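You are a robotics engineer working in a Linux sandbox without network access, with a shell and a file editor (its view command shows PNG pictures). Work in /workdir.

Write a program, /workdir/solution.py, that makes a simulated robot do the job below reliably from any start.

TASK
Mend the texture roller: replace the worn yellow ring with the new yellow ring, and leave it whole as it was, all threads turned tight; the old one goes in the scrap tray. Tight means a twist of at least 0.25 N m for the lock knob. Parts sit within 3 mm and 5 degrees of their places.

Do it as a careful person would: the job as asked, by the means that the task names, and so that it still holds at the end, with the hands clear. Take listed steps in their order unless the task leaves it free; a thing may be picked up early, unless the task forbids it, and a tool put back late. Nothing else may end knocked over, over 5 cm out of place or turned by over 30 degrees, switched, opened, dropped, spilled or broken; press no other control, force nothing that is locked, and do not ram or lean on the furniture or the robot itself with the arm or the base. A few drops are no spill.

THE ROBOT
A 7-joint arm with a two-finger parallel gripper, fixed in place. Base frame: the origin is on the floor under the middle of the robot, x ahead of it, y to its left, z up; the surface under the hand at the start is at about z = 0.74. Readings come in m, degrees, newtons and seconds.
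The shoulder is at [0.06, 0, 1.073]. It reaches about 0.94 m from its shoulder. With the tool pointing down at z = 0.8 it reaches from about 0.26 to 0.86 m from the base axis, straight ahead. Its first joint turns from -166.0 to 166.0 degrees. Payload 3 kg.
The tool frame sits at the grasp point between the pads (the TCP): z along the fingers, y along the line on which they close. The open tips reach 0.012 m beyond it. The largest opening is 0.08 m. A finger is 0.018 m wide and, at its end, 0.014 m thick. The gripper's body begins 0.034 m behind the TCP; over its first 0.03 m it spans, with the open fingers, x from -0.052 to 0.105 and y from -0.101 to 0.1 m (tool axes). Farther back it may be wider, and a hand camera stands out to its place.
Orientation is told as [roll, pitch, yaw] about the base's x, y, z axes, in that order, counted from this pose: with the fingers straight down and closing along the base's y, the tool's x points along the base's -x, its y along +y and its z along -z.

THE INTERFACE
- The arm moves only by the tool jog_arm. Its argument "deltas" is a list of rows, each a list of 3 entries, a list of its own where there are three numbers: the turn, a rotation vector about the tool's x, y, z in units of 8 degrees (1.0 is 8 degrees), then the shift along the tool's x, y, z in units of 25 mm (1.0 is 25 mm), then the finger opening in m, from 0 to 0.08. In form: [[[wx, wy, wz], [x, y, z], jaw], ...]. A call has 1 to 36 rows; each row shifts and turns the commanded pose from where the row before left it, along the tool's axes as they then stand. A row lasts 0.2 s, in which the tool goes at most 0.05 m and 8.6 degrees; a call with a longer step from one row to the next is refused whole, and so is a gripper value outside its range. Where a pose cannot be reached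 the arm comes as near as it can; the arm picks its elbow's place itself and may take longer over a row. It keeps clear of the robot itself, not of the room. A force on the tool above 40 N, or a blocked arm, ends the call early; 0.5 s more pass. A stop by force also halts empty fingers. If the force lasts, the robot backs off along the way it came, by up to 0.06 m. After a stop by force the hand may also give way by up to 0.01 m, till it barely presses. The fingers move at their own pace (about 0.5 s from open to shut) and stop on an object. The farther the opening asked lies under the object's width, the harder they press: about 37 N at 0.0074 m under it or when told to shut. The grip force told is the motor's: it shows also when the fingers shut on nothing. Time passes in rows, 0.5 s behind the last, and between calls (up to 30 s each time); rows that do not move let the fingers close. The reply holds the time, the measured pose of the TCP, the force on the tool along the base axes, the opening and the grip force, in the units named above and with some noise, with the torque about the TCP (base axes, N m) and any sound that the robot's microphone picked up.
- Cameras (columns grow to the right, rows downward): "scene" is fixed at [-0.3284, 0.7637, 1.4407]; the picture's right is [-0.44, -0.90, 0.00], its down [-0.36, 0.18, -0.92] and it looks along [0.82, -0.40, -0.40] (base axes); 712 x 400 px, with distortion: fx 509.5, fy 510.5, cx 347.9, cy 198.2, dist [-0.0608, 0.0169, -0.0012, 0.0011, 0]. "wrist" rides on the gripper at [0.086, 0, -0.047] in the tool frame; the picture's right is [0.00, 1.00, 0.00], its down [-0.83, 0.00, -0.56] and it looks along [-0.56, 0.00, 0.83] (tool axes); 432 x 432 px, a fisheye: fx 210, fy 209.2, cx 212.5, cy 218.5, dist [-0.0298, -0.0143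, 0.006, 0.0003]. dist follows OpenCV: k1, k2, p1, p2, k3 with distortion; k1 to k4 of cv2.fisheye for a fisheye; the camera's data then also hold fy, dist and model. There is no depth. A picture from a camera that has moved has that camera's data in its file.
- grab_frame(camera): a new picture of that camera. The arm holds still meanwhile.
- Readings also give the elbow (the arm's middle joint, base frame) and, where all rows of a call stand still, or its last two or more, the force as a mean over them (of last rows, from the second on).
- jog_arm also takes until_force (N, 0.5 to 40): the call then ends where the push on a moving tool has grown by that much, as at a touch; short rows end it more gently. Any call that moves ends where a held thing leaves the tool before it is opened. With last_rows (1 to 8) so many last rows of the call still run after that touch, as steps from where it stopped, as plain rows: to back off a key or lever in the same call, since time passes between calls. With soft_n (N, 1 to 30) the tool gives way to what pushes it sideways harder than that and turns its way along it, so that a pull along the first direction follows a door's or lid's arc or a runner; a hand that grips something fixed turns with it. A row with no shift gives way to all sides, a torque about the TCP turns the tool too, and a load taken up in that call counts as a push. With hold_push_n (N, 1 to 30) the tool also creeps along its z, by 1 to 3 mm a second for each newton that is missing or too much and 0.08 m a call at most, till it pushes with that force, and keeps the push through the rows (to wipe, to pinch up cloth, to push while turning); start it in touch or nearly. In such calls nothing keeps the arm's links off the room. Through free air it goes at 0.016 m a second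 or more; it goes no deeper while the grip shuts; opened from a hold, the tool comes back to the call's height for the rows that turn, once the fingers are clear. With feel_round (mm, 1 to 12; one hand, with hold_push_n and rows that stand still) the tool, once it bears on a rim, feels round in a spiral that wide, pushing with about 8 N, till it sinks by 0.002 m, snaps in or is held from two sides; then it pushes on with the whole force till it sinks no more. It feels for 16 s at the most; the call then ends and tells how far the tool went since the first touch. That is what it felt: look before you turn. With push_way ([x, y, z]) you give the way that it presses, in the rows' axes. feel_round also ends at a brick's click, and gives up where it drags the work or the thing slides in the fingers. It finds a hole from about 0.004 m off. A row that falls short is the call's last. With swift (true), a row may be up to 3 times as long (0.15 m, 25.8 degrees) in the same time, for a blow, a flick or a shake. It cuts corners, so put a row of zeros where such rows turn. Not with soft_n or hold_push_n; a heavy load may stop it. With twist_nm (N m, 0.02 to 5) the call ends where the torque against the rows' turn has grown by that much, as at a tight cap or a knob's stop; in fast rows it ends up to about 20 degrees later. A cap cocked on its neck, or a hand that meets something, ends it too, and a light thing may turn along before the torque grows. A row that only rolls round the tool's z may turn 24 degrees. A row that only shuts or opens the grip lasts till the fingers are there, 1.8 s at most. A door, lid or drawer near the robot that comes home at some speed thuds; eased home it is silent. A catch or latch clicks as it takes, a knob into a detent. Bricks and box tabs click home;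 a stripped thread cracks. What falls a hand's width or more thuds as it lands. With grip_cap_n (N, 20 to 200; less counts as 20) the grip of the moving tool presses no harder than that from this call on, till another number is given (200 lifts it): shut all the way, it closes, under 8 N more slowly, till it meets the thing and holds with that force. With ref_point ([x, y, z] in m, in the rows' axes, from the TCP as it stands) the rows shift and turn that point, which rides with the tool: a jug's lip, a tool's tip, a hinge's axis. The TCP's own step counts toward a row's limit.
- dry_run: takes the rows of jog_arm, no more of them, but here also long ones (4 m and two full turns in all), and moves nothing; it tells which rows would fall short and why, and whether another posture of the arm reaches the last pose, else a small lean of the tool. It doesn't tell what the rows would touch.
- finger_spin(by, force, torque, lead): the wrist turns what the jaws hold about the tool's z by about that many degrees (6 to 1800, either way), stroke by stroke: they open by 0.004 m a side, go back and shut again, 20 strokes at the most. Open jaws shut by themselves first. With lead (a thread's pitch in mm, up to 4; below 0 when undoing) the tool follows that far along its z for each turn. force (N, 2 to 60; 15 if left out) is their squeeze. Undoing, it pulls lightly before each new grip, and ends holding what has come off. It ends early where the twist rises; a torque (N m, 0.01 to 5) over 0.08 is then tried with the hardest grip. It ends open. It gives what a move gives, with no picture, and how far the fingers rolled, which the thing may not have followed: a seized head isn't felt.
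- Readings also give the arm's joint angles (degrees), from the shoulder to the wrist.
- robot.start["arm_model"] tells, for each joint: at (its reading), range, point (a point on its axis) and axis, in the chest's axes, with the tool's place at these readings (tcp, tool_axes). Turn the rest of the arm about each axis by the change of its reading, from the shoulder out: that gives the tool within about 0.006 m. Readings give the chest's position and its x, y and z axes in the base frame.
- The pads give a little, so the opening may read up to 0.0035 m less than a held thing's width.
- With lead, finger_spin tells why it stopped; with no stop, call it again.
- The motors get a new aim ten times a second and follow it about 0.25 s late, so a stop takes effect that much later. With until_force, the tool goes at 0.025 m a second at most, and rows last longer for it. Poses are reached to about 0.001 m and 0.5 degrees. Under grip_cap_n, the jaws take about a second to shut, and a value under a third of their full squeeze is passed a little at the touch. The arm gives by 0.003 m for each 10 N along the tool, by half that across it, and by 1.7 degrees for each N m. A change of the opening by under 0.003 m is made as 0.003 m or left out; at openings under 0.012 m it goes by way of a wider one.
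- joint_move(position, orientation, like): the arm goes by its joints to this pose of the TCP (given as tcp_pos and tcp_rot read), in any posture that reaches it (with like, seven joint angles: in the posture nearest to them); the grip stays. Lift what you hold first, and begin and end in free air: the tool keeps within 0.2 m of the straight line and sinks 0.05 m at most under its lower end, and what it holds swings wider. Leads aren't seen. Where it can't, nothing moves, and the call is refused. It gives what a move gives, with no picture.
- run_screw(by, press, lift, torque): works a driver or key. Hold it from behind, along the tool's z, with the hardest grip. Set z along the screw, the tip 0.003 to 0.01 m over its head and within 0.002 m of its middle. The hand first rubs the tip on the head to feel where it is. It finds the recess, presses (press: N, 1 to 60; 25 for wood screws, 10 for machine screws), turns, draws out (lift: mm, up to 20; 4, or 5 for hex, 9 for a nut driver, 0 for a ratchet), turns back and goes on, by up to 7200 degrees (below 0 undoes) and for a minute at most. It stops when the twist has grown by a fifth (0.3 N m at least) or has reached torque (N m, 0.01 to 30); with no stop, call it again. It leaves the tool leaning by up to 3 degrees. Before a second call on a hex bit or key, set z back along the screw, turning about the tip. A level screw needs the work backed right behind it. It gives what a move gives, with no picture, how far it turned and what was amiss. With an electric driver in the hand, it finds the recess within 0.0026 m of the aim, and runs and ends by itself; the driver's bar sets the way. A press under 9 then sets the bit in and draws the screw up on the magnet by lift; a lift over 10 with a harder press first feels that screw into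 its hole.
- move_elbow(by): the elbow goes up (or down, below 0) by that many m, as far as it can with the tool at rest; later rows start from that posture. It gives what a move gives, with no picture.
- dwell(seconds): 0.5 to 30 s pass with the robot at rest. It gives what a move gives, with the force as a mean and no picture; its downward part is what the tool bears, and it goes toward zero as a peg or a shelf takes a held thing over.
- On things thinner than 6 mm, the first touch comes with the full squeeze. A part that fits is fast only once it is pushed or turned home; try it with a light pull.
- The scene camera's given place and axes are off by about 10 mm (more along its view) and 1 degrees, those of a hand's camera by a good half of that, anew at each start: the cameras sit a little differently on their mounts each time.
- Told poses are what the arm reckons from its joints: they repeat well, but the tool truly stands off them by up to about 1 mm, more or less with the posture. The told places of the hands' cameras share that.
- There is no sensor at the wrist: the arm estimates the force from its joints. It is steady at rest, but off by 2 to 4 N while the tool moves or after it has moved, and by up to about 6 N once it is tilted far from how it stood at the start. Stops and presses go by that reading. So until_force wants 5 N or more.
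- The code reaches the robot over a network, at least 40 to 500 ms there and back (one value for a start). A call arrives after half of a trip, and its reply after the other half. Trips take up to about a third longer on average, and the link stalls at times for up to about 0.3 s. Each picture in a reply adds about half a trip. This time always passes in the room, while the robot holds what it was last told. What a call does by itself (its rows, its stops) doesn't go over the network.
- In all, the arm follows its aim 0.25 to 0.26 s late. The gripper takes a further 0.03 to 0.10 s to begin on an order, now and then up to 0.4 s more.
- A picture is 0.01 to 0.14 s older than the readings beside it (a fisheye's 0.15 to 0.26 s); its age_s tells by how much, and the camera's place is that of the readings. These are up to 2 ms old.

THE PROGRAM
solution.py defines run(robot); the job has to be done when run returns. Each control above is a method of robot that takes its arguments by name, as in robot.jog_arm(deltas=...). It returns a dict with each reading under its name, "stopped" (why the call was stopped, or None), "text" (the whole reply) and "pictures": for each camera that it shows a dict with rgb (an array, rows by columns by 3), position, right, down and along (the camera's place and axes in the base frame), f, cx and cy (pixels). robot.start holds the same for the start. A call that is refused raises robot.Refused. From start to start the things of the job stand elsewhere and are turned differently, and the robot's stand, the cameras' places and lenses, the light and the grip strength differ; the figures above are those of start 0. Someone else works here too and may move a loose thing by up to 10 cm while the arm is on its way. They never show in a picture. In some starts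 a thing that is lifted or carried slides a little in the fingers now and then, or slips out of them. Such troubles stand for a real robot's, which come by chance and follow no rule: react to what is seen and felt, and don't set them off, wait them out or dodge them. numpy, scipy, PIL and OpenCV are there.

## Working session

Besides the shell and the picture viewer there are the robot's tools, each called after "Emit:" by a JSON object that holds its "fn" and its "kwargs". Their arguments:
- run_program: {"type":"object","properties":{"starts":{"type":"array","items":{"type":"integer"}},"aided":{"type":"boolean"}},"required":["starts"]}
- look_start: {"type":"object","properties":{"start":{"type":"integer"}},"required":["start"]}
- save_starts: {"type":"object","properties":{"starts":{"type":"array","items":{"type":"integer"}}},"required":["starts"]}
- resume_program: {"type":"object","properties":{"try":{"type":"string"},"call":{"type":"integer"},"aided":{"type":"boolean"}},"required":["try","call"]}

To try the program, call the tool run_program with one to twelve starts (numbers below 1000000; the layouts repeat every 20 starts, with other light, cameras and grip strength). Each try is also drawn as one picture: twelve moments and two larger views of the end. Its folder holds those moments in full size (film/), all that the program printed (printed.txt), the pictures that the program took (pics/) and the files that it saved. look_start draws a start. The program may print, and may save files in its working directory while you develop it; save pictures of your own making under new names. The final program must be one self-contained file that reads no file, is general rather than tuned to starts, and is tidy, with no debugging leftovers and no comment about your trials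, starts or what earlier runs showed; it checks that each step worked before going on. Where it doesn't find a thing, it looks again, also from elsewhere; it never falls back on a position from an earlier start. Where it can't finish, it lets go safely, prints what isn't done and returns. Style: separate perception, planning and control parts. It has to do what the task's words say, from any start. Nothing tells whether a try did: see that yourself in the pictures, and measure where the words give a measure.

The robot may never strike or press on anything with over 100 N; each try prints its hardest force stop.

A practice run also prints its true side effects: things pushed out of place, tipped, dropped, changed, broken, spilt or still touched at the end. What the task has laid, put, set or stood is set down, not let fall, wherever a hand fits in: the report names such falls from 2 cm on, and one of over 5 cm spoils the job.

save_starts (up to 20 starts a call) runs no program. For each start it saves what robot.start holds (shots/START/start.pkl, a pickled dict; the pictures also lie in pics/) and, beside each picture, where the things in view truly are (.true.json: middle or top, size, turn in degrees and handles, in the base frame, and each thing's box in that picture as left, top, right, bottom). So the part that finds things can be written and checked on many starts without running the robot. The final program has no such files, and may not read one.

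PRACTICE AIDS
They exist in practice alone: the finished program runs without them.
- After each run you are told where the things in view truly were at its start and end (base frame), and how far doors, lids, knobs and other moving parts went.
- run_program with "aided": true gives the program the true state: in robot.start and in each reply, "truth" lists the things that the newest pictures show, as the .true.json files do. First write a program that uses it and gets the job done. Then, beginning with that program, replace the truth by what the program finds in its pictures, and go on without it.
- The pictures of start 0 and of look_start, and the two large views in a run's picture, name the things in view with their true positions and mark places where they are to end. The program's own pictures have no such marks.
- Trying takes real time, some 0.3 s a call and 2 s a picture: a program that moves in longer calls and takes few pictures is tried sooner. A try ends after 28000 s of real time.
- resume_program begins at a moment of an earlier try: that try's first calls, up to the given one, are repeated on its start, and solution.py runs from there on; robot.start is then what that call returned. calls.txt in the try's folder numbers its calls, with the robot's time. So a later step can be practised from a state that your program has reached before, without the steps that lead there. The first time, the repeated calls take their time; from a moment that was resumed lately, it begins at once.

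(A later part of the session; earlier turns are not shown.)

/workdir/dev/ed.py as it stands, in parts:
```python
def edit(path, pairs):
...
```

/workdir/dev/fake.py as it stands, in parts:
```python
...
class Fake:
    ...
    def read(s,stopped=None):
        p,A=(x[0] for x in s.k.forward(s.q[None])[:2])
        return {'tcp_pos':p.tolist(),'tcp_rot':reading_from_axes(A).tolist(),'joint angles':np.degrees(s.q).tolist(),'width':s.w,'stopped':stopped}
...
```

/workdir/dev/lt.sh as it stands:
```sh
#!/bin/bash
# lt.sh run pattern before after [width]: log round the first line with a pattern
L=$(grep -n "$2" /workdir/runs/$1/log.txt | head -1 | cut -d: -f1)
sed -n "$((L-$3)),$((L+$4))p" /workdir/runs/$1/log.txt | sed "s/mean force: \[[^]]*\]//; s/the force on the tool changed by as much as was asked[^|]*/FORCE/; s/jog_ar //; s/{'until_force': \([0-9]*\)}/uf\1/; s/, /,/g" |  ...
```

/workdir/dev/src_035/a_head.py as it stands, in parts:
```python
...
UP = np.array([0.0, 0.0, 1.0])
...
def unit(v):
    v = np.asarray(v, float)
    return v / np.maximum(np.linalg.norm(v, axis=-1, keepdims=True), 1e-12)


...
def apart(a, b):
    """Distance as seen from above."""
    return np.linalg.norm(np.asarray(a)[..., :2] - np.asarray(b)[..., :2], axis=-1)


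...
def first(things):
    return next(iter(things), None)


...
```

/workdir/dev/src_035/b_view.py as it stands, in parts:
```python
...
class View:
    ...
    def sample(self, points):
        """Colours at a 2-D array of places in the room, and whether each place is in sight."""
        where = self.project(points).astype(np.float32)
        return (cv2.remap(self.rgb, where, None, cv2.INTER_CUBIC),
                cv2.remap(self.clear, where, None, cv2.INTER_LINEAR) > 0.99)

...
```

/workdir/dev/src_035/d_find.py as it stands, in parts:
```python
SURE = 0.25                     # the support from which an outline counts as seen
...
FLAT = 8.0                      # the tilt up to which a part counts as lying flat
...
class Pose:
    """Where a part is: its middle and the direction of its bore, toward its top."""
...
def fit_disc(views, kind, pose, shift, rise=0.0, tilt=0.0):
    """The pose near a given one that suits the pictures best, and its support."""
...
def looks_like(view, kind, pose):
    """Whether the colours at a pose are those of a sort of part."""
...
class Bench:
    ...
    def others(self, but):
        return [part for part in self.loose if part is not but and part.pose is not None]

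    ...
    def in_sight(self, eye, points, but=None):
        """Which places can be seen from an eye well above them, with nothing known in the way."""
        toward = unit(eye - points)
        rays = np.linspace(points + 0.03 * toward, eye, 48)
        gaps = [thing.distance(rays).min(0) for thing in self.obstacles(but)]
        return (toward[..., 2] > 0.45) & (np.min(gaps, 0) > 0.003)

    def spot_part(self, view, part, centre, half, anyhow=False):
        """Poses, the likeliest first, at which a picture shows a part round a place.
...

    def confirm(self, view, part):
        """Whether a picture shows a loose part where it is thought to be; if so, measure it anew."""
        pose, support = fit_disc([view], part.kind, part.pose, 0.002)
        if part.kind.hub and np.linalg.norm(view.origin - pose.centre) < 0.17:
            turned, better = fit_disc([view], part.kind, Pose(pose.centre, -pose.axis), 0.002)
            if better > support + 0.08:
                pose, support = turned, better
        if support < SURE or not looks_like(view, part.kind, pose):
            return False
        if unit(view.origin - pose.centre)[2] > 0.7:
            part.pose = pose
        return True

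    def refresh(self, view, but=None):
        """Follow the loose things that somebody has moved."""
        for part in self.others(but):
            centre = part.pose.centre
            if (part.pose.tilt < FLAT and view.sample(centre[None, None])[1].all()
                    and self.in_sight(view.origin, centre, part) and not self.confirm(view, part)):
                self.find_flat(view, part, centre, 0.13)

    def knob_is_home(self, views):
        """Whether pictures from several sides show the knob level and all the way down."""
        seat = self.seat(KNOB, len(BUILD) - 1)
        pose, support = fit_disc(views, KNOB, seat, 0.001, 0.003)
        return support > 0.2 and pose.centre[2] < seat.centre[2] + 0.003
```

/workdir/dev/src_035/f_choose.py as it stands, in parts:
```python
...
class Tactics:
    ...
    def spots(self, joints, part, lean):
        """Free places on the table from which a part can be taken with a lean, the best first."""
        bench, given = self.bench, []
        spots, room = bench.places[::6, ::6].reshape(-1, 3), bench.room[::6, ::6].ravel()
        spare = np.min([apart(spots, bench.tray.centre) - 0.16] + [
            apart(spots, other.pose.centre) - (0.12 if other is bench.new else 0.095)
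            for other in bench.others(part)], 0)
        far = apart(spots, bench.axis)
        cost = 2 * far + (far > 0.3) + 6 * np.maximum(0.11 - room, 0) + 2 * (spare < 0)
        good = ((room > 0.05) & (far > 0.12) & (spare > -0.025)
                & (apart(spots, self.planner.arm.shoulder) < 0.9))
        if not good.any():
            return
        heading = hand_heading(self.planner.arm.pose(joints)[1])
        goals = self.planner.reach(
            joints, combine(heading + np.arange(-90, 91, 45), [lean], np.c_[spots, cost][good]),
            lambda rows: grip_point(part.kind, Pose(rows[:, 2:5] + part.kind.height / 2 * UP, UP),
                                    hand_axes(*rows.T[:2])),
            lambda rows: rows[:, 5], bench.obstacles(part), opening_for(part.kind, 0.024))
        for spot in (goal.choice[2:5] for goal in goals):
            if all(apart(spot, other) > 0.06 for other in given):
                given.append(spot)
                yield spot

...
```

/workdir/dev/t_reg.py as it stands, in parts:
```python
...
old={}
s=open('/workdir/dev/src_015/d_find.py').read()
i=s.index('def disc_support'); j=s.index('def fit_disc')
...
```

```bash
cd /workdir && dev/lt.sh 035_start410 "put on the top spacer" 0 62 | grep -v "plan bring\|low_route None"
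```

```text
## put on the top spacer
     plan grip [-30.  46.] cost 0.24 [0.16  0.57  0.756] [ 82.  49.  10.  96. -48.  73. -29.]
248 4  t792 [0.2967,0.7028,0.9389] [0.4,45.9,-164.6] F [-2.2,-1.5,-1.5] w 0.0689   
249 12  t796 [0.1617,0.5693,0.8161] [0.1,46.0,150.3] F [-0.2,0.7,0.5] w 0.064   
251 PICTURE [ 81.  42.  11. 100. -47.  76. -32.]
     fit_disc confirm black 0.38 moved [-2.2 -0.1  0. ] tilt 0.0 lock knob err [-1.9 -0.2  0. ] tilt 0 
     spot_part lock knob: ['[0.4853 0.6442 0.75  ] tilt 180 lock knob err [9.3 3.2 0. ] tilt 0'] (6s)
252 15 uf6 t808 [0.1608,0.569,0.7563] [0.2,45.9,150.3] F [-0.6,-0.8,-1.7] w 0.064   
253 1  t809 [0.1601,0.5705,0.7566] [0.1,45.9,150.3] F [0.6,-0.9,0.3] w 0.064   
254 1 {'grip_cap_n': 40} t811 [0.1599,0.5706,0.7565] [0.1,46.1,150.0] F [1.2,1.3,-1.3] w 0.0378   
     low_route [0.159 0.571 0.816] [0.201 0.668 0.816] [0.216 0.705 0.937] [0.216 0.705 0.937] 
255 12  t814 [0.2166,0.7045,0.9369] [0.0,46.2,179.7] F [-1.0,-0.8,-0.2] w 0.0378   
257 PICTURE [ 79.  40.  10.  85. -59.  68. -62.]
     fit_disc look_at_hold pale 0.62 moved [-0.   0.  -0.1] tilt 1.1 white spacer err [-0.8 -1.1 -0.4] tilt 0 
     blend [-0.3  0.4  0.5] white spacer err [-0.7 -1.1 -0.1] tilt 0 
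     find_stud [-0.79 -0.42  0.  ] 
258 4  t818 [0.2963,0.7032,0.9183] [-0.1,46.2,179.7] F [-1.4,-0.4,0.8] w 0.0378   
259 1  t818 [0.296,0.7046,0.9183] [-0.1,46.2,-179.7] F [-0.3,-2.1,-0.3] w 0.0378   
260 34 uf6 t826 [0.2965,0.7049,0.8603] [-0.1,46.2,-179.7] F [-0.5,0.8,1.3] w 0.0378 stopped in row 32: FORCE
261 1  t826 [0.2966,0.7048,0.8602] [0.0,46.2,-179.7] F [-0.4,0.8,0.7] w 0.054   
## lay the lock knob straight
     plan first [-70.113 -30.      0.   ] cost 15.48 [0.486 0.642 0.759] [ 42.  61.  16.  78.  25.  30. -83.]
262 3  t831 [0.2972,0.7041,0.9391] [0.0,46.1,-179.6] F [-0.2,0.6,-1.9] w 0.054   
263 20  t835 [0.4863,0.6414,0.8194] [0.1,-30.0,109.9] F [-1.5,-1.1,5.8] w 0.064   
265 PICTURE [ 29.  58.  31.  83.   3.  30. -68.]
     fit_disc confirm black 0.23 moved [-10.2  -2.3   0. ] tilt 180.0 lock knob err [-0.9  0.9  0. ] tilt 0 
     fit_disc confirm black 0.44 moved [-0.1  0.5  0. ] tilt 0.0 lock knob err [-0.9  1.5  0. ] tilt 0 
266 15 uf6 t843 [0.4857,0.6414,0.7576] [0.2,-29.9,109.9] F [-0.2,-2.5,4.7] w 0.064   
267 1  t844 [0.4861,0.6422,0.7587] [0.2,-29.9,109.4] F [-0.8,-2.1,4.5] w 0.064   
268 1 {'grip_cap_n': 40} t845 [0.4862,0.6422,0.7592] [0.2,-29.9,109.4] F [-0.2,-1.9,4.1] w 0.0386   
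     plan spots [-70.451   0.      0.452] cost 0.58 [0.452 0.617 0.756] [ 52.  58.   8.  77.  -9.  46. -47.]
     low_route [0.486 0.643 0.819] [0.486 0.643 0.819] [0.459 0.613 0.825] [0.459 0.613 0.825] 
269 24  t858 [0.459,0.6121,0.825] [0.2,50.3,-25.2] F [-1.6,-2.6,6.2] w 0.0383   
271 PICTURE [37. 66. 16. 58. 33. 78. 58.]
     fit_disc look_at_hold black 0.02 moved [ 0.9  0.1 -2.4] tilt 99.5 lock knob err [ 2.3 -1.9 -7.5] tilt 78 (2s)
272 12 uf6 t868 [0.4592,0.6123,0.7686] [0.2,50.2,-25.5] F [-2.2,-1.1,8.8] w 0.0383   
273 14 uf6 t870 [0.4597,0.6124,0.7669] [0.2,50.2,-25.5] F [-0.4,-2.0,7.9] w 0.0383 stopped in row 6: FORCE
274 1  t870 [0.4597,0.6124,0.7668] [0.2,50.2,-25.5] F [-0.3,-1.8,7.2] w 0.0543   
## lay the lock knob straight
     plan first [154.663 -18.77    0.   ] cost 4.27 [0.45  0.617 0.764] [ 66.  57.  -7.  78. -18.  46. 101.]
275 6  t874 [0.4599,0.6126,0.9402] [0.1,50.2,-25.7] F [-2.0,-0.4,7.8] w 0.0543   
```

```bash
cd /workdir && cat > /tmp/e4.py <<'EOF'
exec(open('dev/ed.py').read())
edit('d_find.py',[(("    def confirm(self","    def knob_is_home"),'''    def confirm(self, view, part):
        """Whether a picture shows a loose part where it is thought to be.

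        A picture from close by or from steeply above also measures it anew.
        """
        pose, support = fit_disc([view], part.kind, part.pose, 0.002)
        is_close = np.linalg.norm(view.origin - pose.centre) < 0.17
        if part.kind.hub and is_close:
            turned, better = fit_disc([view], part.kind, Pose(pose.centre, -pose.axis), 0.002)
            if better > support + 0.08:
                pose, support = turned, better
        if support < SURE or not looks_like(view, part.kind, pose):
            return False
        if is_close or unit(view.origin - pose.centre)[2] > 0.7:
            part.pose = pose
        return True

    def refresh(self, view, but=None):
        """Follow the loose things that somebody has pushed aside."""
        for part in self.others(but):
            centre = part.pose.centre
            if (part.pose.tilt < FLAT and view.sample(centre[None, None])[1].all()
                    and self.in_sight(view.origin, centre, part) and not self.confirm(view, part)):
                seen = first(self.spot_part(view, part, centre, 0.13))
                if seen is not None and apart(seen.centre, centre) > 0.015:
                    part.pose = Pose(seen.centre, UP)

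''')])
edit('f_choose.py',[("""        far = apart(spots, bench.axis)
        cost = 2 * far + (far > 0.3) + 6 * np.maximum(0.11 - room, 0) + 2 * (spare < 0)
        good = ((room > 0.05) & (far > 0.12) & (spare > -0.025)
                & (apart(spots, self.planner.arm.shoulder) < 0.9))
""","""        far, out = apart(spots, bench.axis), apart(spots, self.planner.arm.shoulder)
        cost = (2 * far + (far > 0.3) + 6 * np.maximum(0.11 - room, 0) + 2 * (spare < 0)
                + 8 * np.maximum(out - 0.76, 0))
        good = (room > 0.05) & (far > 0.12) & (spare > -0.025) & (out < 0.9)
""")])
EOF
python3 /tmp/e4.py; dev/build.sh dev/drv_log.py; python3 dev/slips.py 035 2>&1 | tail -20; for s in 404 409 418 415 405 419 401 413 410; do grep -A3 "'hold_push_n': 8, 'soft_n'" runs/035_start$s/log.txt | head -2 | sed "s/mean force: \[[^]]*\]//; s/the force on the tool changed by as much as was asked[^|]*/FORCE/; s/, /,/g" | cut -c1-150; done
```

```text
2089 solution.py
035_start409 | take off the end flange | call 48 [0.5734, 0.2895, 0.9298] | pin_down end flange True [0.5702 0.183  0.745 ] tilt 0 end flange err [-0.8 -1.   0. ] tilt 180 (6s)
035_start409 | put on the green ring | call 197 [0.3262, 0.4662, 0.8179] | pin_down green ring True [0.2877 0.4586 0.75  ] tilt 0 green ring err [-0.3 -0.4  0. ] tilt 0 (5s)
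035_start410 | put on the middle spacer | call 201 [0.2263, 0.6633, 0.9371] | pin_down middle spacer True [0.2134 0.6631 0.7445] tilt 0 white spacer err [-0.6 -0.9  0.5] tilt 0 (7s)
035_start415 | put on the new yellow ring | call 197 [0.1134, -0.6836, 0.8187] | pin_down new yellow ring True [ 0.0664 -0.6655  0.75  ] tilt 0 new yellow ring err [-0.6 -0.5  0. ] tilt 0 (6s)
035_start415 | put on the green ring | call 252 [0.201, -0.8209, 0.8188] | pin_down green ring True [ 0.1778 -0.8596  0.75  ] tilt 0 green ring err [-1.2 -0.6  0. ] tilt 0 (8s)
035_start418 | take off the end flange | call 45 [0.5821, 0.0569, 0.9312] | pin_down end flange True [0.4347 0.0547 0.745 ] tilt 0 end flange err [ 0.7 -0.3  0. ] tilt 0 (6s)
245 jog_ar 15 {'hold_push_n': 8,'soft_n': 6} t758 [0.3217,-0.5345,0.9074] [0.2,-0.1,-89.9] F [-2.0,1.3,8.1] w 0.0394   
246 jog_ar 6 {'until_force': 8} t760 [0.3217,-0.5345,0.9074] [0.1,-0.2,-89.9] F [0.0,-3.9,-4.0] w 0.0394   
281 jog_ar 15 {'hold_push_n': 8,'soft_n': 6} t819 [0.5712,0.4269,0.9078] [-0.2,-0.2,-0.6] F [-3.7,-6.9,7.8] w 0.0389   
282 jog_ar 6 {'until_force': 8} t821 [0.5712,0.4269,0.9079] [-0.3,-0.2,-0.6] F [-1.1,-4.7,-0.7] w 0.0389   
253 jog_ar 15 {'hold_push_n': 8,'soft_n': 6} t859 [0.6555,0.0499,0.9141] [-0.2,0.0,-29.6] F [-3.4,-2.7,8.6] w 0.0384   
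254 jog_ar 6 {'until_force': 8} t861 [0.6555,0.0499,0.9141] [-0.2,0.0,-29.5] F [1.1,-2.4,-2.7] w 0.0384   
374 jog_ar 15 {'hold_push_n': 8,'soft_n': 6} t1083 [0.3212,-0.7451,0.9074] [0.0,0.0,-44.9] F [0.2,4.2,7.1] w 0.0395   
375 jog_ar 6 {'until_force': 8} t1084 [0.3212,-0.7451,0.9074] [0.1,0.1,-44.9] F [0.3,3.0,3.0] w 0.0395 stopped in row 3: FORCE
255 jog_ar 15 {'hold_push_n': 8,'soft_n': 6} t830 [0.3502,0.6556,0.9068] [0.0,-0.5,45.2] F [1.7,0.9,9.5] w 0.0385   
256 jog_ar 6 {'until_force': 8} t832 [0.3502,0.6556,0.9068] [0.0,-0.5,45.1] F [3.4,5.3,-0.1] w 0.0385   
278 jog_ar 15 {'hold_push_n': 8,'soft_n': 6} t813 [0.7128,0.2862,0.9079] [0.1,0.1,-15.5] F [3.7,-3.1,8.6] w 0.0395   
279 jog_ar 6 {'until_force': 8} t815 [0.7128,0.2863,0.9079] [0.0,0.2,-15.5] F [5.1,-3.0,-0.9] w 0.0395   
253 jog_ar 15 {'hold_push_n': 8,'soft_n': 6} t756 [0.2997,0.7549,0.9073] [-0.1,0.2,-28.9] F [-0.6,-1.7,7.7] w 0.0396   
254 jog_ar 6 {'until_force': 8} t757 [0.2997,0.7549,0.9073] [-0.1,0.2,-29.0] F [0.2,0.4,-1.7] w 0.0396   
247 jog_ar 15 {'hold_push_n': 8,'soft_n': 6} t792 [0.3002,0.6568,0.9076] [-0.2,-0.1,60.2] F [4.2,4.3,4.4] w 0.0384   
248 jog_ar 6 {'until_force': 8} t794 [0.3002,0.6568,0.9076] [-0.2,-0.1,60.3] F [3.2,1.8,-0.5] w 0.0384 stopped in row 6: FORCE
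351 jog_ar 15 {'hold_push_n': 8,'soft_n': 6} t1099 [0.3004,0.7045,0.9073] [0.1,-0.3,-31.2] F [-0.4,-2.5,9.2] w 0.0389   
352 jog_ar 6 {'until_force': 8} t1101 [0.3004,0.7045,0.9073] [0.1,-0.4,-31.1] F [0.7,0.8,-3.5] w 0.0389   
```

Emit:
{"fn": "run_program", "kwargs": {"starts": [402,403,406,407,408,411,412,414,416,417,420,430], "aided": true}}

```text
start 402: the program ran to its end; ended at 951 s after 276 calls; force stops 0; side effects: none; picture: runs/036_start402/film.png
truly, at the start (base frame, m): red ring middle [0.357, 0.569, 0.776], turned -45.0 degrees; white spacer middle [0.357, 0.569, 0.79], turned -45.0 degrees; new yellow ring middle [0.684, 0.446, 0.75], turned 119.0 degrees; white spacer middle [0.357, 0.569, 0.819], turned -45.0 degrees; green ring middle [0.357, 0.569, 0.834], turned -45.0 degrees; white spacer middle [0.357, 0.569, 0.848], turned -45.0 degrees; red ring middle [0.357, 0.569, 0.863], turned -45.0 degrees; end flange middle [0.357, 0.569, 0.878], turned -45.0 degrees; lock knob middle [0.357, 0.569, 0.893], turned -45.0 degrees; worn yellow ring middle [0.357, 0.569, 0.805], turned -45.0 degrees; scrap tray top [0.187, 0.781, 0.744], turned -45.0 degrees
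truly, at the end (base frame, m): red ring middle [0.357, 0.569, 0.776], turned -45.0 degrees; white spacer middle [0.357, 0.569, 0.79], turned -45.0 degrees; new yellow ring middle [0.357, 0.569, 0.805], turned 118.0 degrees; white spacer middle [0.357, 0.569, 0.819], turned -44.0 degrees; green ring middle [0.358, 0.569, 0.834], turned -44.0 degrees; white spacer middle [0.358, 0.569, 0.848], turned -30.0 degrees; red ring middle [0.357, 0.569, 0.863], turned -60.0 degrees; end flange middle [0.358, 0.569, 0.878], turned -44.0 degrees; lock knob middle [0.357, 0.569, 0.893], turned -93.0 degrees; worn yellow ring middle [0.189, 0.781, 0.754], turned 60.0 degrees; scrap tray top [0.187, 0.781, 0.744], turned -45.0 degrees; scrap tray middle [0.187, 0.781, 0.757], turned -45.0 degrees
done

start 403: the program ran to its end; ended at 987 s after 264 calls; force stops 0; side effects: none; picture: runs/036_start403/film.png
truly, at the start (base frame, m): red ring middle [0.357, 0.569, 0.776], turned -45.0 degrees; white spacer middle [0.357, 0.569, 0.79], turned -45.0 degrees; new yellow ring middle [0.283, 0.448, 0.75], turned 57.0 degrees; white spacer middle [0.357, 0.569, 0.819], turned -45.0 degrees; green ring middle [0.357, 0.569, 0.834], turned -45.0 degrees; white spacer middle [0.357, 0.569, 0.848], turned -45.0 degrees; red ring middle [0.357, 0.569, 0.863], turned -45.0 degrees; end flange middle [0.357, 0.569, 0.878], turned -45.0 degrees; lock knob middle [0.357, 0.569, 0.893], turned -45.0 degrees; worn yellow ring middle [0.357, 0.569, 0.805], turned -45.0 degrees; scrap tray top [0.188, 0.781, 0.744], turned -45.0 degrees
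truly, at the end (base frame, m): red ring middle [0.357, 0.569, 0.776], turned -45.0 degrees; white spacer middle [0.357, 0.569, 0.79], turned -45.0 degrees; new yellow ring middle [0.357, 0.569, 0.805], turned 72.0 degrees; white spacer middle [0.357, 0.569, 0.819], turned -29.0 degrees; green ring middle [0.357, 0.569, 0.834], turned -60.0 degrees; white spacer middle [0.357, 0.569, 0.848], turned -44.0 degrees; red ring middle [0.357, 0.569, 0.863], turned -30.0 degrees; end flange middle [0.357, 0.568, 0.878], turned -75.0 degrees; lock knob middle [0.357, 0.569, 0.893], turned -83.0 degrees; worn yellow ring middle [0.187, 0.78, 0.754], turned 45.0 degrees; scrap tray top [0.188, 0.781, 0.744], turned -45.0 degrees; scrap tray middle [0.188, 0.781, 0.757], turned -45.0 degrees; leaflet middle [0.529, 0.821, 0.873], turned -35.0 degrees
done

start 406: the program ran to its end; ended at 1114 s after 319 calls; force stops 0; side effects: none; picture: runs/036_start406/film.png
truly, at the start (base frame, m): red ring middle [0.555, -0.2, 0.776], turned -90.0 degrees; white spacer middle [0.555, -0.2, 0.79], turned -90.0 degrees; new yellow ring middle [0.557, -0.335, 0.75], turned -59.0 degrees; white spacer middle [0.555, -0.2, 0.819], turned -90.0 degrees; green ring middle [0.555, -0.2, 0.834], turned -90.0 degrees; white spacer middle [0.555, -0.2, 0.848], turned -90.0 degrees; red ring middle [0.555, -0.2, 0.863], turned -90.0 degrees; end flange middle [0.555, -0.2, 0.878], turned -90.0 degrees; lock knob middle [0.555, -0.2, 0.893], turned -90.0 degrees; worn yellow ring middle [0.555, -0.2, 0.805], turned -90.0 degrees; scrap tray top [0.585, 0.07, 0.744], turned -90.0 degrees
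truly, at the end (base frame, m): red ring middle [0.555, -0.2, 0.776], turned -90.0 degrees; white spacer middle [0.555, -0.2, 0.79], turned -90.0 degrees; new yellow ring middle [0.556, -0.2, 0.805], turned -44.0 degrees; white spacer middle [0.555, -0.2, 0.819], turned -105.0 degrees; green ring middle [0.555, -0.199, 0.834], turned -165.0 degrees; white spacer middle [0.555, -0.2, 0.848], turned -90.0 degrees; red ring middle [0.555, -0.2, 0.863], turned -150.0 degrees; end flange middle [0.554, -0.2, 0.878], turned -120.0 degrees; lock knob middle [0.555, -0.2, 0.893], turned -75.0 degrees; worn yellow ring middle [0.585, 0.071, 0.754], turned -165.0 degrees; scrap tray top [0.585, 0.07, 0.744], turned -90.0 degrees; scrap tray middle [0.585, 0.07, 0.757], turned -90.0 degrees
  the upper red ring has slipped out of the fingers
  the lock knob has slipped out of the fingers
done

start 407: the program ran to its end; ended at 1340 s after 321 calls; force stops 0; side effects: none; picture: runs/036_start407/film.png
truly, at the start (base frame, m): red ring middle [0.755, -0.2, 0.776], turned -90.0 degrees; white spacer middle [0.755, -0.2, 0.79], turned -90.0 degrees; new yellow ring middle [0.631, -0.096, 0.75], turned -174.0 degrees; white spacer middle [0.755, -0.2, 0.819], turned -90.0 degrees; green ring middle [0.755, -0.2, 0.834], turned -90.0 degrees; white spacer middle [0.755, -0.2, 0.848], turned -90.0 degrees; red ring middle [0.755, -0.2, 0.863], turned -90.0 degrees; end flange middle [0.755, -0.2, 0.878], turned -90.0 degrees; lock knob middle [0.755, -0.2, 0.893], turned -90.0 degrees; worn yellow ring middle [0.755, -0.2, 0.805], turned -90.0 degrees; scrap tray top [0.785, 0.07, 0.744], turned -90.0 degrees
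truly, at the end (base frame, m): red ring middle [0.755, -0.2, 0.776], turned -90.0 degrees; white spacer middle [0.755, -0.2, 0.79], turned -90.0 degrees; new yellow ring middle [0.754, -0.2, 0.805], turned -160.0 degrees; white spacer middle [0.755, -0.2, 0.819], turned -120.0 degrees; green ring middle [0.755, -0.2, 0.834], turned -46.0 degrees; white spacer middle [0.755, -0.2, 0.848], turned -129.0 degrees; red ring middle [0.755, -0.2, 0.863], turned -81.0 degrees; end flange middle [0.755, -0.199, 0.878], turned -90.0 degrees; lock knob middle [0.755, -0.2, 0.893], turned -93.0 degrees; worn yellow ring middle [0.785, 0.072, 0.754], turned -16.0 degrees; scrap tray top [0.785, 0.07, 0.744], turned -90.0 degrees; scrap tray middle [0.785, 0.07, 0.757], turned -90.0 degrees; leaflet middle [1.14, -0.134, 0.873], turned -82.0 degrees
  the lock knob has slipped out of the fingers
  trouble: the hand did not get to its place
done

start 408: the program ran to its end; ended at 1086 s after 282 calls; force stops 0; side effects: none; picture: runs/036_start408/film.png
truly, at the start (base frame, m): red ring middle [0.569, 0.357, 0.776], turned -45.0 degrees; white spacer middle [0.569, 0.357, 0.79], turned -45.0 degrees; new yellow ring middle [0.79, 0.123, 0.75], turned 174.0 degrees; white spacer middle [0.569, 0.357, 0.819], turned -45.0 degrees; green ring middle [0.569, 0.357, 0.834], turned -45.0 degrees; white spacer middle [0.569, 0.357, 0.848], turned -45.0 degrees; red ring middle [0.569, 0.357, 0.863], turned -45.0 degrees; end flange middle [0.569, 0.357, 0.878], turned -45.0 degrees; lock knob middle [0.569, 0.357, 0.893], turned -45.0 degrees; worn yellow ring middle [0.569, 0.357, 0.805], turned -45.0 degrees; scrap tray top [0.4, 0.569, 0.744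], turned -45.0 degrees
truly, at the end (base frame, m): red ring middle [0.569, 0.357, 0.776], turned -45.0 degrees; white spacer middle [0.569, 0.357, 0.79], turned -45.0 degrees; new yellow ring middle [0.569, 0.357, 0.805], turned -126.0 degrees; white spacer middle [0.569, 0.356, 0.819], turned -44.0 degrees; green ring middle [0.57, 0.357, 0.834], turned -45.0 degrees; white spacer middle [0.57, 0.356, 0.848], turned -30.0 degrees; red ring middle [0.57, 0.356, 0.863], turned -60.0 degrees; end flange middle [0.569, 0.356, 0.878], turned -45.0 degrees; lock knob middle [0.569, 0.357, 0.893], turned -94.0 degrees; worn yellow ring middle [0.4, 0.57, 0.754], turned 179.0 degrees; scrap tray top [0.4, 0.569, 0.744], turned -45.0 degrees; scrap tray middle [0.4, 0.569, 0.757], turned -45.0 degrees; leaflet middle [0.712, 0.677, 0.873], turned -64.0 degrees
done

start 411: the program ran to its end; ended at 1150 s after 345 calls; force stops 0; side effects: none; picture: runs/036_start411/film.png
truly, at the start (base frame, m): red ring middle [0.25, 0.755, 0.776], turned 0.0 degrees; white spacer middle [0.25, 0.755, 0.79], turned 0.0 degrees; new yellow ring middle [0.322, 0.663, 0.75], turned 78.0 degrees; white spacer middle [0.25, 0.755, 0.819], turned 0.0 degrees; green ring middle [0.25, 0.755, 0.834], turned 0.0 degrees; white spacer middle [0.25, 0.755, 0.848], turned 0.0 degrees; red ring middle [0.25, 0.755, 0.863], turned 0.0 degrees; end flange middle [0.25, 0.755, 0.878], turned 0.0 degrees; lock knob middle [0.25, 0.755, 0.893], turned 0.0 degrees; worn yellow ring middle [0.25, 0.755, 0.805], turned 0.0 degrees; scrap tray top [-0.02, 0.785, 0.744], turned 0.0 degrees
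truly, at the end (base frame, m): red ring middle [0.25, 0.755, 0.776], turned 0.0 degrees; white spacer middle [0.25, 0.755, 0.79], turned 0.0 degrees; new yellow ring middle [0.249, 0.755, 0.805], turned 83.0 degrees; white spacer middle [0.25, 0.754, 0.819], turned -67.0 degrees; green ring middle [0.25, 0.755, 0.834], turned 44.0 degrees; white spacer middle [0.25, 0.755, 0.848], turned -59.0 degrees; red ring middle [0.25, 0.755, 0.863], turned -4.0 degrees; end flange middle [0.25, 0.754, 0.878], turned -30.0 degrees; lock knob middle [0.25, 0.755, 0.893], turned -105.0 degrees; worn yellow ring middle [-0.017, 0.783, 0.754], turned 4.0 degrees; scrap tray top [-0.02, 0.785, 0.744], turned 0.0 degrees; scrap tray middle [-0.02, 0.785, 0.757], turned 0.0 degrees
  the lock knob has slipped out of the fingers
  the upper red ring has slipped out of the fingers
done

start 412: the program ran to its end; ended at 1079 s after 275 calls; force stops 0; side effects: none; picture: runs/036_start412/film.png
truly, at the start (base frame, m): red ring middle [0.251, -0.605, 0.776], turned -135.0 degrees; white spacer middle [0.251, -0.605, 0.79], turned -135.0 degrees; new yellow ring middle [0.211, -0.524, 0.75], turned 44.0 degrees; white spacer middle [0.251, -0.605, 0.819], turned -135.0 degrees; green ring middle [0.251, -0.605, 0.834], turned -135.0 degrees; white spacer middle [0.251, -0.605, 0.848], turned -135.0 degrees; red ring middle [0.251, -0.605, 0.863], turned -135.0 degrees; end flange middle [0.251, -0.605, 0.878], turned -135.0 degrees; lock knob middle [0.251, -0.605, 0.893], turned -135.0 degrees; worn yellow ring middle [0.251, -0.605, 0.805], turned -135.0 degrees; scrap tray top [0.463, -0.435, 0.744], turned -135.0 degrees
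truly, at the end (base frame, m): red ring middle [0.251, -0.605, 0.776], turned -135.0 degrees; white spacer middle [0.251, -0.605, 0.79], turned -135.0 degrees; new yellow ring middle [0.251, -0.604, 0.805], turned 29.0 degrees; white spacer middle [0.251, -0.604, 0.819], turned -75.0 degrees; green ring middle [0.252, -0.605, 0.834], turned 165.0 degrees; white spacer middle [0.251, -0.604, 0.848], turned -165.0 degrees; red ring middle [0.251, -0.605, 0.863], turned -105.0 degrees; end flange middle [0.251, -0.605, 0.878], turned -165.0 degrees; lock knob middle [0.251, -0.605, 0.893], turned 0.0 degrees; worn yellow ring middle [0.463, -0.434, 0.754], turned -90.0 degrees; scrap tray top [0.463, -0.435, 0.744], turned -135.0 degrees; scrap tray middle [0.463, -0.435, 0.757], turned -135.0 degrees; leaflet middle [0.488, -0.87, 0.873], turned -133.0 degrees
done

start 414: the program ran to its end; ended at 1022 s after 275 calls; force stops 0; side effects: none; picture: runs/036_start414/film.png
truly, at the start (base frame, m): red ring middle [0.25, 0.655, 0.776], turned 0.0 degrees; white spacer middle [0.25, 0.655, 0.79], turned 0.0 degrees; new yellow ring middle [0.488, 0.635, 0.75], turned 27.0 degrees; white spacer middle [0.25, 0.655, 0.819], turned 0.0 degrees; green ring middle [0.25, 0.655, 0.834], turned 0.0 degrees; white spacer middle [0.25, 0.655, 0.848], turned 0.0 degrees; red ring middle [0.25, 0.655, 0.863], turned 0.0 degrees; end flange middle [0.25, 0.655, 0.878], turned 0.0 degrees; lock knob middle [0.25, 0.655, 0.893], turned 0.0 degrees; worn yellow ring middle [0.25, 0.655, 0.805], turned 0.0 degrees; scrap tray top [-0.02, 0.685, 0.744], turned 0.0 degrees; scrap tray middle [-0.02, 0.685, 0.757], turned 0.0 degrees
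truly, at the end (base frame, m): red ring middle [0.25, 0.656, 0.776], turned 0.0 degrees; white spacer middle [0.25, 0.654, 0.79], turned 0.0 degrees; new yellow ring middle [0.249, 0.655, 0.805], turned 73.0 degrees; white spacer middle [0.25, 0.655, 0.819], turned 0.0 degrees; green ring middle [0.25, 0.655, 0.834], turned 1.0 degrees; white spacer middle [0.25, 0.655, 0.848], turned 1.0 degrees; red ring middle [0.25, 0.655, 0.863], turned 0.0 degrees; end flange middle [0.25, 0.654, 0.878], turned 0.0 degrees; lock knob middle [0.25, 0.655, 0.893], turned -22.0 degrees; worn yellow ring middle [-0.02, 0.683, 0.754], turned -135.0 degrees; scrap tray top [-0.02, 0.685, 0.744], turned 0.0 degrees; scrap tray middle [-0.02, 0.685, 0.757], turned 0.0 degrees; leaflet middle [0.295, 1.0, 0.873], turned 9.0 degrees
done

start 416: the program ran to its end; ended at 1025 s after 272 calls; force stops 0; side effects: none; picture: runs/036_start416/film.png
truly, at the start (base frame, m): red ring middle [0.64, 0.357, 0.776], turned -45.0 degrees; white spacer middle [0.64, 0.357, 0.79], turned -45.0 degrees; new yellow ring middle [0.754, 0.225, 0.75], turned -27.0 degrees; white spacer middle [0.64, 0.357, 0.819], turned -45.0 degrees; green ring middle [0.64, 0.357, 0.834], turned -45.0 degrees; white spacer middle [0.64, 0.357, 0.848], turned -45.0 degrees; red ring middle [0.64, 0.357, 0.863], turned -45.0 degrees; end flange middle [0.64, 0.357, 0.878], turned -45.0 degrees; lock knob middle [0.64, 0.357, 0.893], turned -45.0 degrees; worn yellow ring middle [0.64, 0.357, 0.805], turned -45.0 degrees; scrap tray top [0.47, 0.569, 0.744], turned -45.0 degrees
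truly, at the end (base frame, m): red ring middle [0.64, 0.357, 0.776], turned -45.0 degrees; white spacer middle [0.64, 0.357, 0.79], turned -45.0 degrees; new yellow ring middle [0.64, 0.357, 0.805], turned -12.0 degrees; white spacer middle [0.64, 0.356, 0.819], turned -61.0 degrees; green ring middle [0.64, 0.357, 0.834], turned -15.0 degrees; white spacer middle [0.641, 0.357, 0.848], turned -60.0 degrees; red ring middle [0.64, 0.357, 0.863], turned -45.0 degrees; end flange middle [0.64, 0.356, 0.878], turned -45.0 degrees; lock knob middle [0.64, 0.357, 0.893], turned -60.0 degrees; worn yellow ring middle [0.471, 0.568, 0.754], turned -45.0 degrees; scrap tray top [0.47, 0.569, 0.744], turned -45.0 degrees; scrap tray middle [0.47, 0.569, 0.757], turned -45.0 degrees
done

start 417: the program ran to its end; ended at 1000 s after 292 calls; force stops 0; side effects: none; picture: runs/036_start417/film.png
truly, at the start (base frame, m): red ring middle [0.35, 0.705, 0.776], turned 0.0 degrees; white spacer middle [0.35, 0.705, 0.79], turned 0.0 degrees; new yellow ring middle [0.267, 0.576, 0.75], turned 135.0 degrees; white spacer middle [0.35, 0.705, 0.819], turned 0.0 degrees; green ring middle [0.35, 0.705, 0.834], turned 0.0 degrees; white spacer middle [0.35, 0.705, 0.848], turned 0.0 degrees; red ring middle [0.35, 0.705, 0.863], turned 0.0 degrees; end flange middle [0.35, 0.705, 0.878], turned 0.0 degrees; lock knob middle [0.35, 0.705, 0.893], turned 0.0 degrees; worn yellow ring middle [0.35, 0.705, 0.805], turned 0.0 degrees; scrap tray top [0.08, 0.735, 0.744], turned 0.0 degrees
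truly, at the end (base frame, m): red ring middle [0.35, 0.705, 0.776], turned 0.0 degrees; white spacer middle [0.35, 0.705, 0.79], turned 0.0 degrees; new yellow ring middle [0.349, 0.705, 0.805], turned 150.0 degrees; white spacer middle [0.35, 0.705, 0.819], turned -16.0 degrees; green ring middle [0.349, 0.705, 0.834], turned 45.0 degrees; white spacer middle [0.35, 0.705, 0.848], turned 1.0 degrees; red ring middle [0.35, 0.705, 0.863], turned -5.0 degrees; end flange middle [0.35, 0.706, 0.878], turned -30.0 degrees; lock knob middle [0.35, 0.705, 0.893], turned -22.0 degrees; worn yellow ring middle [0.079, 0.734, 0.754], turned -75.0 degrees; scrap tray top [0.08, 0.735, 0.744], turned 0.0 degrees; scrap tray middle [0.08, 0.735, 0.757], turned 0.0 degrees; leaflet middle [0.308, 1.04, 0.873], turned -2.0 degrees
  the upper red ring has slipped out of the fingers
done

start 420: the program ran to its end; ended at 1234 s after 360 calls; force stops 0; side effects: none; picture: runs/036_start420/film.png
truly, at the start (base frame, m): red ring middle [0.781, 0.216, 0.776], turned -45.0 degrees; white spacer middle [0.781, 0.216, 0.79], turned -45.0 degrees; new yellow ring middle [0.865, 0.35, 0.75], turned 142.0 degrees; white spacer middle [0.781, 0.216, 0.819], turned -45.0 degrees; green ring middle [0.781, 0.216, 0.834], turned -45.0 degrees; white spacer middle [0.781, 0.216, 0.848], turned -45.0 degrees; red ring middle [0.781, 0.216, 0.863], turned -45.0 degrees; end flange middle [0.781, 0.216, 0.878], turned -45.0 degrees; lock knob middle [0.781, 0.216, 0.893], turned -45.0 degrees; worn yellow ring middle [0.781, 0.216, 0.805], turned -45.0 degrees; scrap tray top [0.612, 0.428, 0.744], turned -45.0 degrees
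truly, at the end (base frame, m): red ring middle [0.781, 0.215, 0.776], turned -44.0 degrees; white spacer middle [0.781, 0.215, 0.79], turned -44.0 degrees; new yellow ring middle [0.781, 0.216, 0.805], turned 156.0 degrees; white spacer middle [0.782, 0.215, 0.819], turned -119.0 degrees; green ring middle [0.782, 0.215, 0.834], turned -45.0 degrees; white spacer middle [0.781, 0.215, 0.848], turned -30.0 degrees; red ring middle [0.781, 0.215, 0.863], turned -60.0 degrees; end flange middle [0.781, 0.215, 0.878], turned -26.0 degrees; lock knob middle [0.781, 0.216, 0.893], turned -54.0 degrees; worn yellow ring middle [0.612, 0.426, 0.754], turned 2.0 degrees; scrap tray top [0.612, 0.428, 0.744], turned -45.0 degrees; scrap tray middle [0.612, 0.428, 0.757], turned -45.0 degrees
  the new yellow ring has slipped out of the fingers
  the new yellow ring has slipped out of the fingers
done

start 430: the program ran to its end; ended at 1297 s after 379 calls; force stops 0; side effects: none; picture: runs/036_start430/film.png
truly, at the start (base frame, m): red ring middle [0.3, 0.705, 0.776], turned 0.0 degrees; white spacer middle [0.3, 0.705, 0.79], turned 0.0 degrees; new yellow ring middle [0.365, 0.823, 0.75], turned 114.0 degrees; white spacer middle [0.3, 0.705, 0.819], turned 0.0 degrees; green ring middle [0.3, 0.705, 0.834], turned 0.0 degrees; white spacer middle [0.3, 0.705, 0.848], turned 0.0 degrees; red ring middle [0.3, 0.705, 0.863], turned 0.0 degrees; end flange middle [0.3, 0.705, 0.878], turned 0.0 degrees; lock knob middle [0.3, 0.705, 0.893], turned 0.0 degrees; worn yellow ring middle [0.3, 0.705, 0.805], turned 0.0 degrees; scrap tray top [0.03, 0.735, 0.744], turned 0.0 degrees
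truly, at the end (base frame, m): red ring middle [0.3, 0.705, 0.776], turned 0.0 degrees; white spacer middle [0.3, 0.705, 0.79], turned 0.0 degrees; new yellow ring middle [0.299, 0.705, 0.805], turned -35.0 degrees; white spacer middle [0.3, 0.705, 0.819], turned -89.0 degrees; green ring middle [0.299, 0.705, 0.834], turned -47.0 degrees; white spacer middle [0.3, 0.705, 0.848], turned -39.0 degrees; red ring middle [0.3, 0.705, 0.863], turned -41.0 degrees; end flange middle [0.3, 0.706, 0.878], turned -16.0 degrees; lock knob middle [0.3, 0.705, 0.893], turned -16.0 degrees; worn yellow ring middle [0.029, 0.735, 0.754], turned -159.0 degrees; scrap tray top [0.03, 0.735, 0.744], turned 0.0 degrees; scrap tray middle [0.03, 0.735, 0.757], turned 0.0 degrees; leaflet middle [0.183, 1.035, 0.873], turned 6.0 degrees
  the end flange has slipped out of the fingers
  trouble: the way down is not free
  trouble: the way down is not free
  trouble: the new yellow ring is out of reach
  the top spacer has slipped out of the fingers
  the upper red ring has slipped out of the fingers
done
```

```bash
cd /workdir; dev/lt.sh 036_start407 "did not get to" 45 22 | grep -v "plan bring\|low_route None\|fit_disc pin"; echo =====; dev/lt.sh 036_start430 "not free" 14 60 | grep -v "plan bring\|low_route None\|fit_disc pin"
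```

```text
     low_route [ 0.52  -0.172  0.819] [ 0.637 -0.209  0.819] [ 0.675 -0.221  0.939] [ 0.675 -0.221  0.939] 
233 12  t942 [0.6749,-0.2218,0.9386] [0.2,46.3,-165.1] F [-0.4,-0.4,-3.2] w 0.0544   
235 PICTURE [-25.  21.   5. 118.  87.  23.  66.]
     fit_disc look_at_hold green 0.59 moved [ 0.1 -0.   0.3] tilt 1.0 green ring err [-0.9 -2.   0.4] tilt 0 
     blend [ 0.4  0.3 -0.7] green ring err [-1.2 -2.  -0.2] tilt 0 
     find_stud [0. 0. 0.] 
236 4  t946 [0.7525,-0.2015,0.9215] [0.1,46.4,-165.2] F [0.2,-0.5,-1.8] w 0.0544   
237 36 uf6 t952 [0.7522,-0.2012,0.8869] [0.1,46.3,-165.1] F [-0.9,-1.6,-1.0] w 0.0544 stopped in row 20: FORCE
238 4 {'hold_push_n': 8,'feel_round': 4} t957 [0.7516,-0.2014,0.8428] [-0.4,46.0,-165.4] F [-0.2,-0.4,0.6] w 0.0544 stopped in row 4: it sank and bears again,or is held from two sides; the c
239 1  t958 [0.7517,-0.2014,0.8428] [-0.4,46.0,-165.4] F [-0.1,-0.5,0.6] w 0.0694   
## put on the top spacer
     plan grip [60. 46.] cost 0.23 [0.593 0.045 0.756] [-10.  34.   8. 126.  95.  36.  27.]
240 4  t960 [0.7514,-0.2009,0.9389] [-0.5,45.9,-165.5] F [-0.5,-0.4,-2.5] w 0.0694   
241 15  t964 [0.594,0.0458,0.8152] [0.4,46.1,-119.9] F [0.0,-1.9,-0.5] w 0.0643   
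243 PICTURE [-16.  25.  14. 131.  89.  34.  35.]
244 15 uf6 t971 [0.5945,0.0453,0.7555] [0.4,46.1,-119.9] F [0.9,-1.0,-1.5] w 0.0643   
245 1  t972 [0.5936,0.0447,0.7554] [-0.3,46.2,-119.9] F [-0.4,-1.1,-0.2] w 0.0643   
246 1  t973 [0.5934,0.0449,0.7563] [-0.3,46.3,-120.3] F [-0.5,-0.3,-1.7] w 0.0643   
247 1 {'grip_cap_n': 40} t975 [0.5936,0.0448,0.7564] [-0.3,46.2,-120.4] F [-0.7,-0.6,-1.4] w 0.0387   
     low_route [0.593 0.044 0.816] [ 0.663 -0.183  0.816] [ 0.675 -0.222  0.936] [ 0.675 -0.222  0.936] 
248 15  t980 [0.6749,-0.2213,0.9358] [0.1,46.5,-165.3] F [-0.6,0.5,-2.9] w 0.0384   
250 PICTURE [-25.  21.   5. 118.  88.  23.  65.]
     fit_disc look_at_hold pale 0.61 moved [-0.1 -0.1 -0.2] tilt 0.9 white spacer err [-0.7 -2.2  0.9] tilt 0 
     blend [ 1.3  0.4 -0.7] white spacer err [-1.  -2.2  0. ] tilt 0 
     find_stud [0. 0. 0.] 
251 4  t984 [0.7511,-0.2017,0.9185] [0.1,46.7,-165.3] F [-0.2,0.3,-1.3] w 0.0384   
252 34 uf6 t989 [0.7514,-0.2012,0.8841] [0.0,46.6,-165.3] F [-1.1,-1.1,-0.4] w 0.0384 stopped in row 19: FORCE
253 4 {'hold_push_n': 8,'feel_round': 4} t1009 [0.7496,-0.2005,0.8607] [-0.3,47.3,-166.8] F [5.9,-3.2,5.6] w 0.0381  |the tool went since the first touch: [-0.0014,0.0007,-0.0002] 
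254 1  t1011 [0.7495,-0.2009,0.8607] [-0.3,47.3,-166.8] F [-0.6,-1.1,-2.0] w 0.0541   
## put on the upper red ring
     plan grip [15. 46.] cost 0.14 [ 0.593 -0.387  0.759] [-40.  45.  -1. 105.  91.  37.  44.]
255 3  t1013 [0.7477,-0.1985,0.9353] [-0.7,46.6,-167.2] F [0.4,0.3,-2.7] w 0.0541   
##   trouble: the hand did not get to its place
## put on the upper red ring
     plan grip [45. 46.] cost 0.28 [ 0.594 -0.388  0.759] [-44.  51.  -1.  93.  61.  57.  45.]
256 14  t1017 [0.5958,-0.389,0.8193] [0.4,46.3,-134.4] F [1.0,-1.2,-1.0] w 0.0794   
258 PICTURE [-42.  44.  -4.  96.  60.  60.  48.]
259 15 uf6 t1024 [0.5962,-0.3894,0.7587] [0.4,46.2,-134.4] F [1.2,-0.5,0.2] w 0.0794   
260 1  t1026 [0.5936,-0.3881,0.7583] [0.2,45.7,-135.1] F [-0.1,-0.5,-0.7] w 0.0794   
261 1 {'grip_cap_n': 40} t1028 [0.5938,-0.388,0.7588] [0.0,45.7,-135.2] F [0.4,-0.6,-1.3] w 0.0544   
     low_route [ 0.592 -0.386  0.819] [ 0.684 -0.3    0.819] [ 0.713 -0.272  0.939] [ 0.713 -0.272  0.939] 
262 12  t1032 [0.7138,-0.2726,0.9384] [0.3,45.8,-119.5] F [0.5,-1.2,-2.5] w 0.0541   
264 PICTURE [-32.  39.  -1.  86.  51.  68.  61.]
     fit_disc look_at_hold red 0.45 moved [-0.1 -0.4 -0.4] tilt 2.5 red ring err [ 0.9 -1.6  1.3] tilt 1 
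=====
     find_tray [0.0297 0.7352 0.74  ] 0.1 
154 3  t552 [0.0306,0.7348,0.8456] [-0.1,0.3,45.1] F [-1.6,0.7,-0.9] w 0.0541   
155 17 uf6 t557 [0.0295,0.735,0.7654] [-0.1,0.4,45.1] F [-1.3,0.9,-0.5] w 0.0541   
156 14 uf6 t560 [0.0295,0.735,0.7615] [0.0,0.2,45.1] F [-1.0,1.1,0.5] w 0.0541 stopped in row 10: FORCE
157 1  t561 [0.0296,0.7351,0.7615] [0.0,0.2,45.1] F [-0.9,1.2,0.1] w 0.0691   
## put on the new yellow ring
     plan grip NONE
     plan first [86.341 38.501  0.   ] cost 4.96 [0.365 0.821 0.759] [  52.   89.   38.   42.  -35.   21. -194.]
158 6  t565 [0.0305,0.7343,0.9392] [-0.1,0.2,45.1] F [-2.1,-0.5,-1.0] w 0.0691   
159 2  t566 [0.0317,0.7347,0.9797] [0.0,0.2,45.1] F [-2.0,1.0,-1.1] w 0.0792   
160 joint_ 0  t573 [0.3218,0.7033,0.9798] [0.1,0.0,-93.8] F [-1.6,1.9,0.1] w 0.0792   [  44.   50.   40.   67.  -31.   73. -183.]
161 11  t576 [0.3649,0.8206,0.8197] [-0.2,38.6,-93.7] F [-1.2,0.7,-1.1] w 0.0792   
163 PICTURE [  48.   79.   38.   54.  -39.   21. -188.]
##   trouble: the way down is not free
## put on the new yellow ring
     plan grip NONE
     plan first [86.395 36.455  0.005] cost 5.14 [0.365 0.817 0.763] [  46.   93.   54.   42.  -60.   28. -186.]
164 5  t583 [0.3654,0.821,0.9407] [-0.2,38.6,-93.7] F [-1.0,2.1,-1.9] w 0.0792   
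165 5  t585 [0.3645,0.8176,0.8229] [-0.1,36.4,-93.6] F [0.7,1.0,-0.6] w 0.0792   
167 PICTURE [  48.   78.   38.   54.  -39.   24. -188.]
##   trouble: the way down is not free
## put on the new yellow ring
     plan grip NONE
     plan first NONE
     plan first NONE
##   trouble: the new yellow ring is out of reach
## put on the new yellow ring
     plan grip NONE
     plan first NONE
     plan first [87.772 34.311  0.006] cost 6.97 [0.365 0.817 0.764] [  47.   94.   57.   39.  -60.   33. -189.]
168 4  t597 [0.3651,0.8168,0.9395] [-0.1,36.3,-93.6] F [-1.0,0.3,-1.4] w 0.0792   
169 6  t599 [0.3213,0.7022,0.9811] [0.1,0.3,-93.3] F [-1.0,1.5,-0.6] w 0.0647   
170 joint_ 0  t601 [0.3232,0.7024,0.9797] [0.0,-0.1,-92.3] F [-2.1,1.9,-2.4] w 0.0647   [  36.   58.   59.   66.  -48.   80. -179.]
171 9  t604 [0.3644,0.818,0.8243] [0.1,34.4,-92.1] F [0.8,0.5,0.0] w 0.0647   
173 PICTURE [  43.   84.   53.   50.  -57.   33. -184.]
174 15 uf6 t609 [0.3642,0.8186,0.764] [0.1,34.3,-92.2] F [-1.8,1.0,-1.4] w 0.0647   
175 1  t610 [0.3659,0.8169,0.7643] [0.1,34.3,-92.2] F [-2.2,1.9,-0.8] w 0.0647   
176 1  t611 [0.3656,0.817,0.7642] [0.1,34.3,-92.2] F [-2.2,2.0,-0.8] w 0.0647   
177 1 {'grip_cap_n': 40} t613 [0.3654,0.8177,0.7639] [0.0,34.3,-92.1] F [-1.4,1.1,-0.7] w 0.0539   
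     plan spots [177.881  46.      0.5  ] cost 1.70 [0.503 0.498 0.759] [34. 74. 11. 47. 19. 94. 38.]
     plan spots [132.881  46.      0.5  ] cost 1.78 [0.502 0.52  0.759] [42. 55. -2. 86. 58. 60. 47.]
     plan spots [132.881  46.      0.5  ] cost 1.78 [0.502 0.496 0.759] [41. 52. -3. 90. 59. 60. 45.]
     plan spots [132.881  46.      0.524] cost 1.79 [0.526 0.52  0.759] [40. 58. -2. 80. 56. 62. 49.]
     plan spots [132.881  46.      0.548] cost 1.81 [0.55  0.544 0.759] [40. 64. -1. 68. 54. 65. 54.]
```

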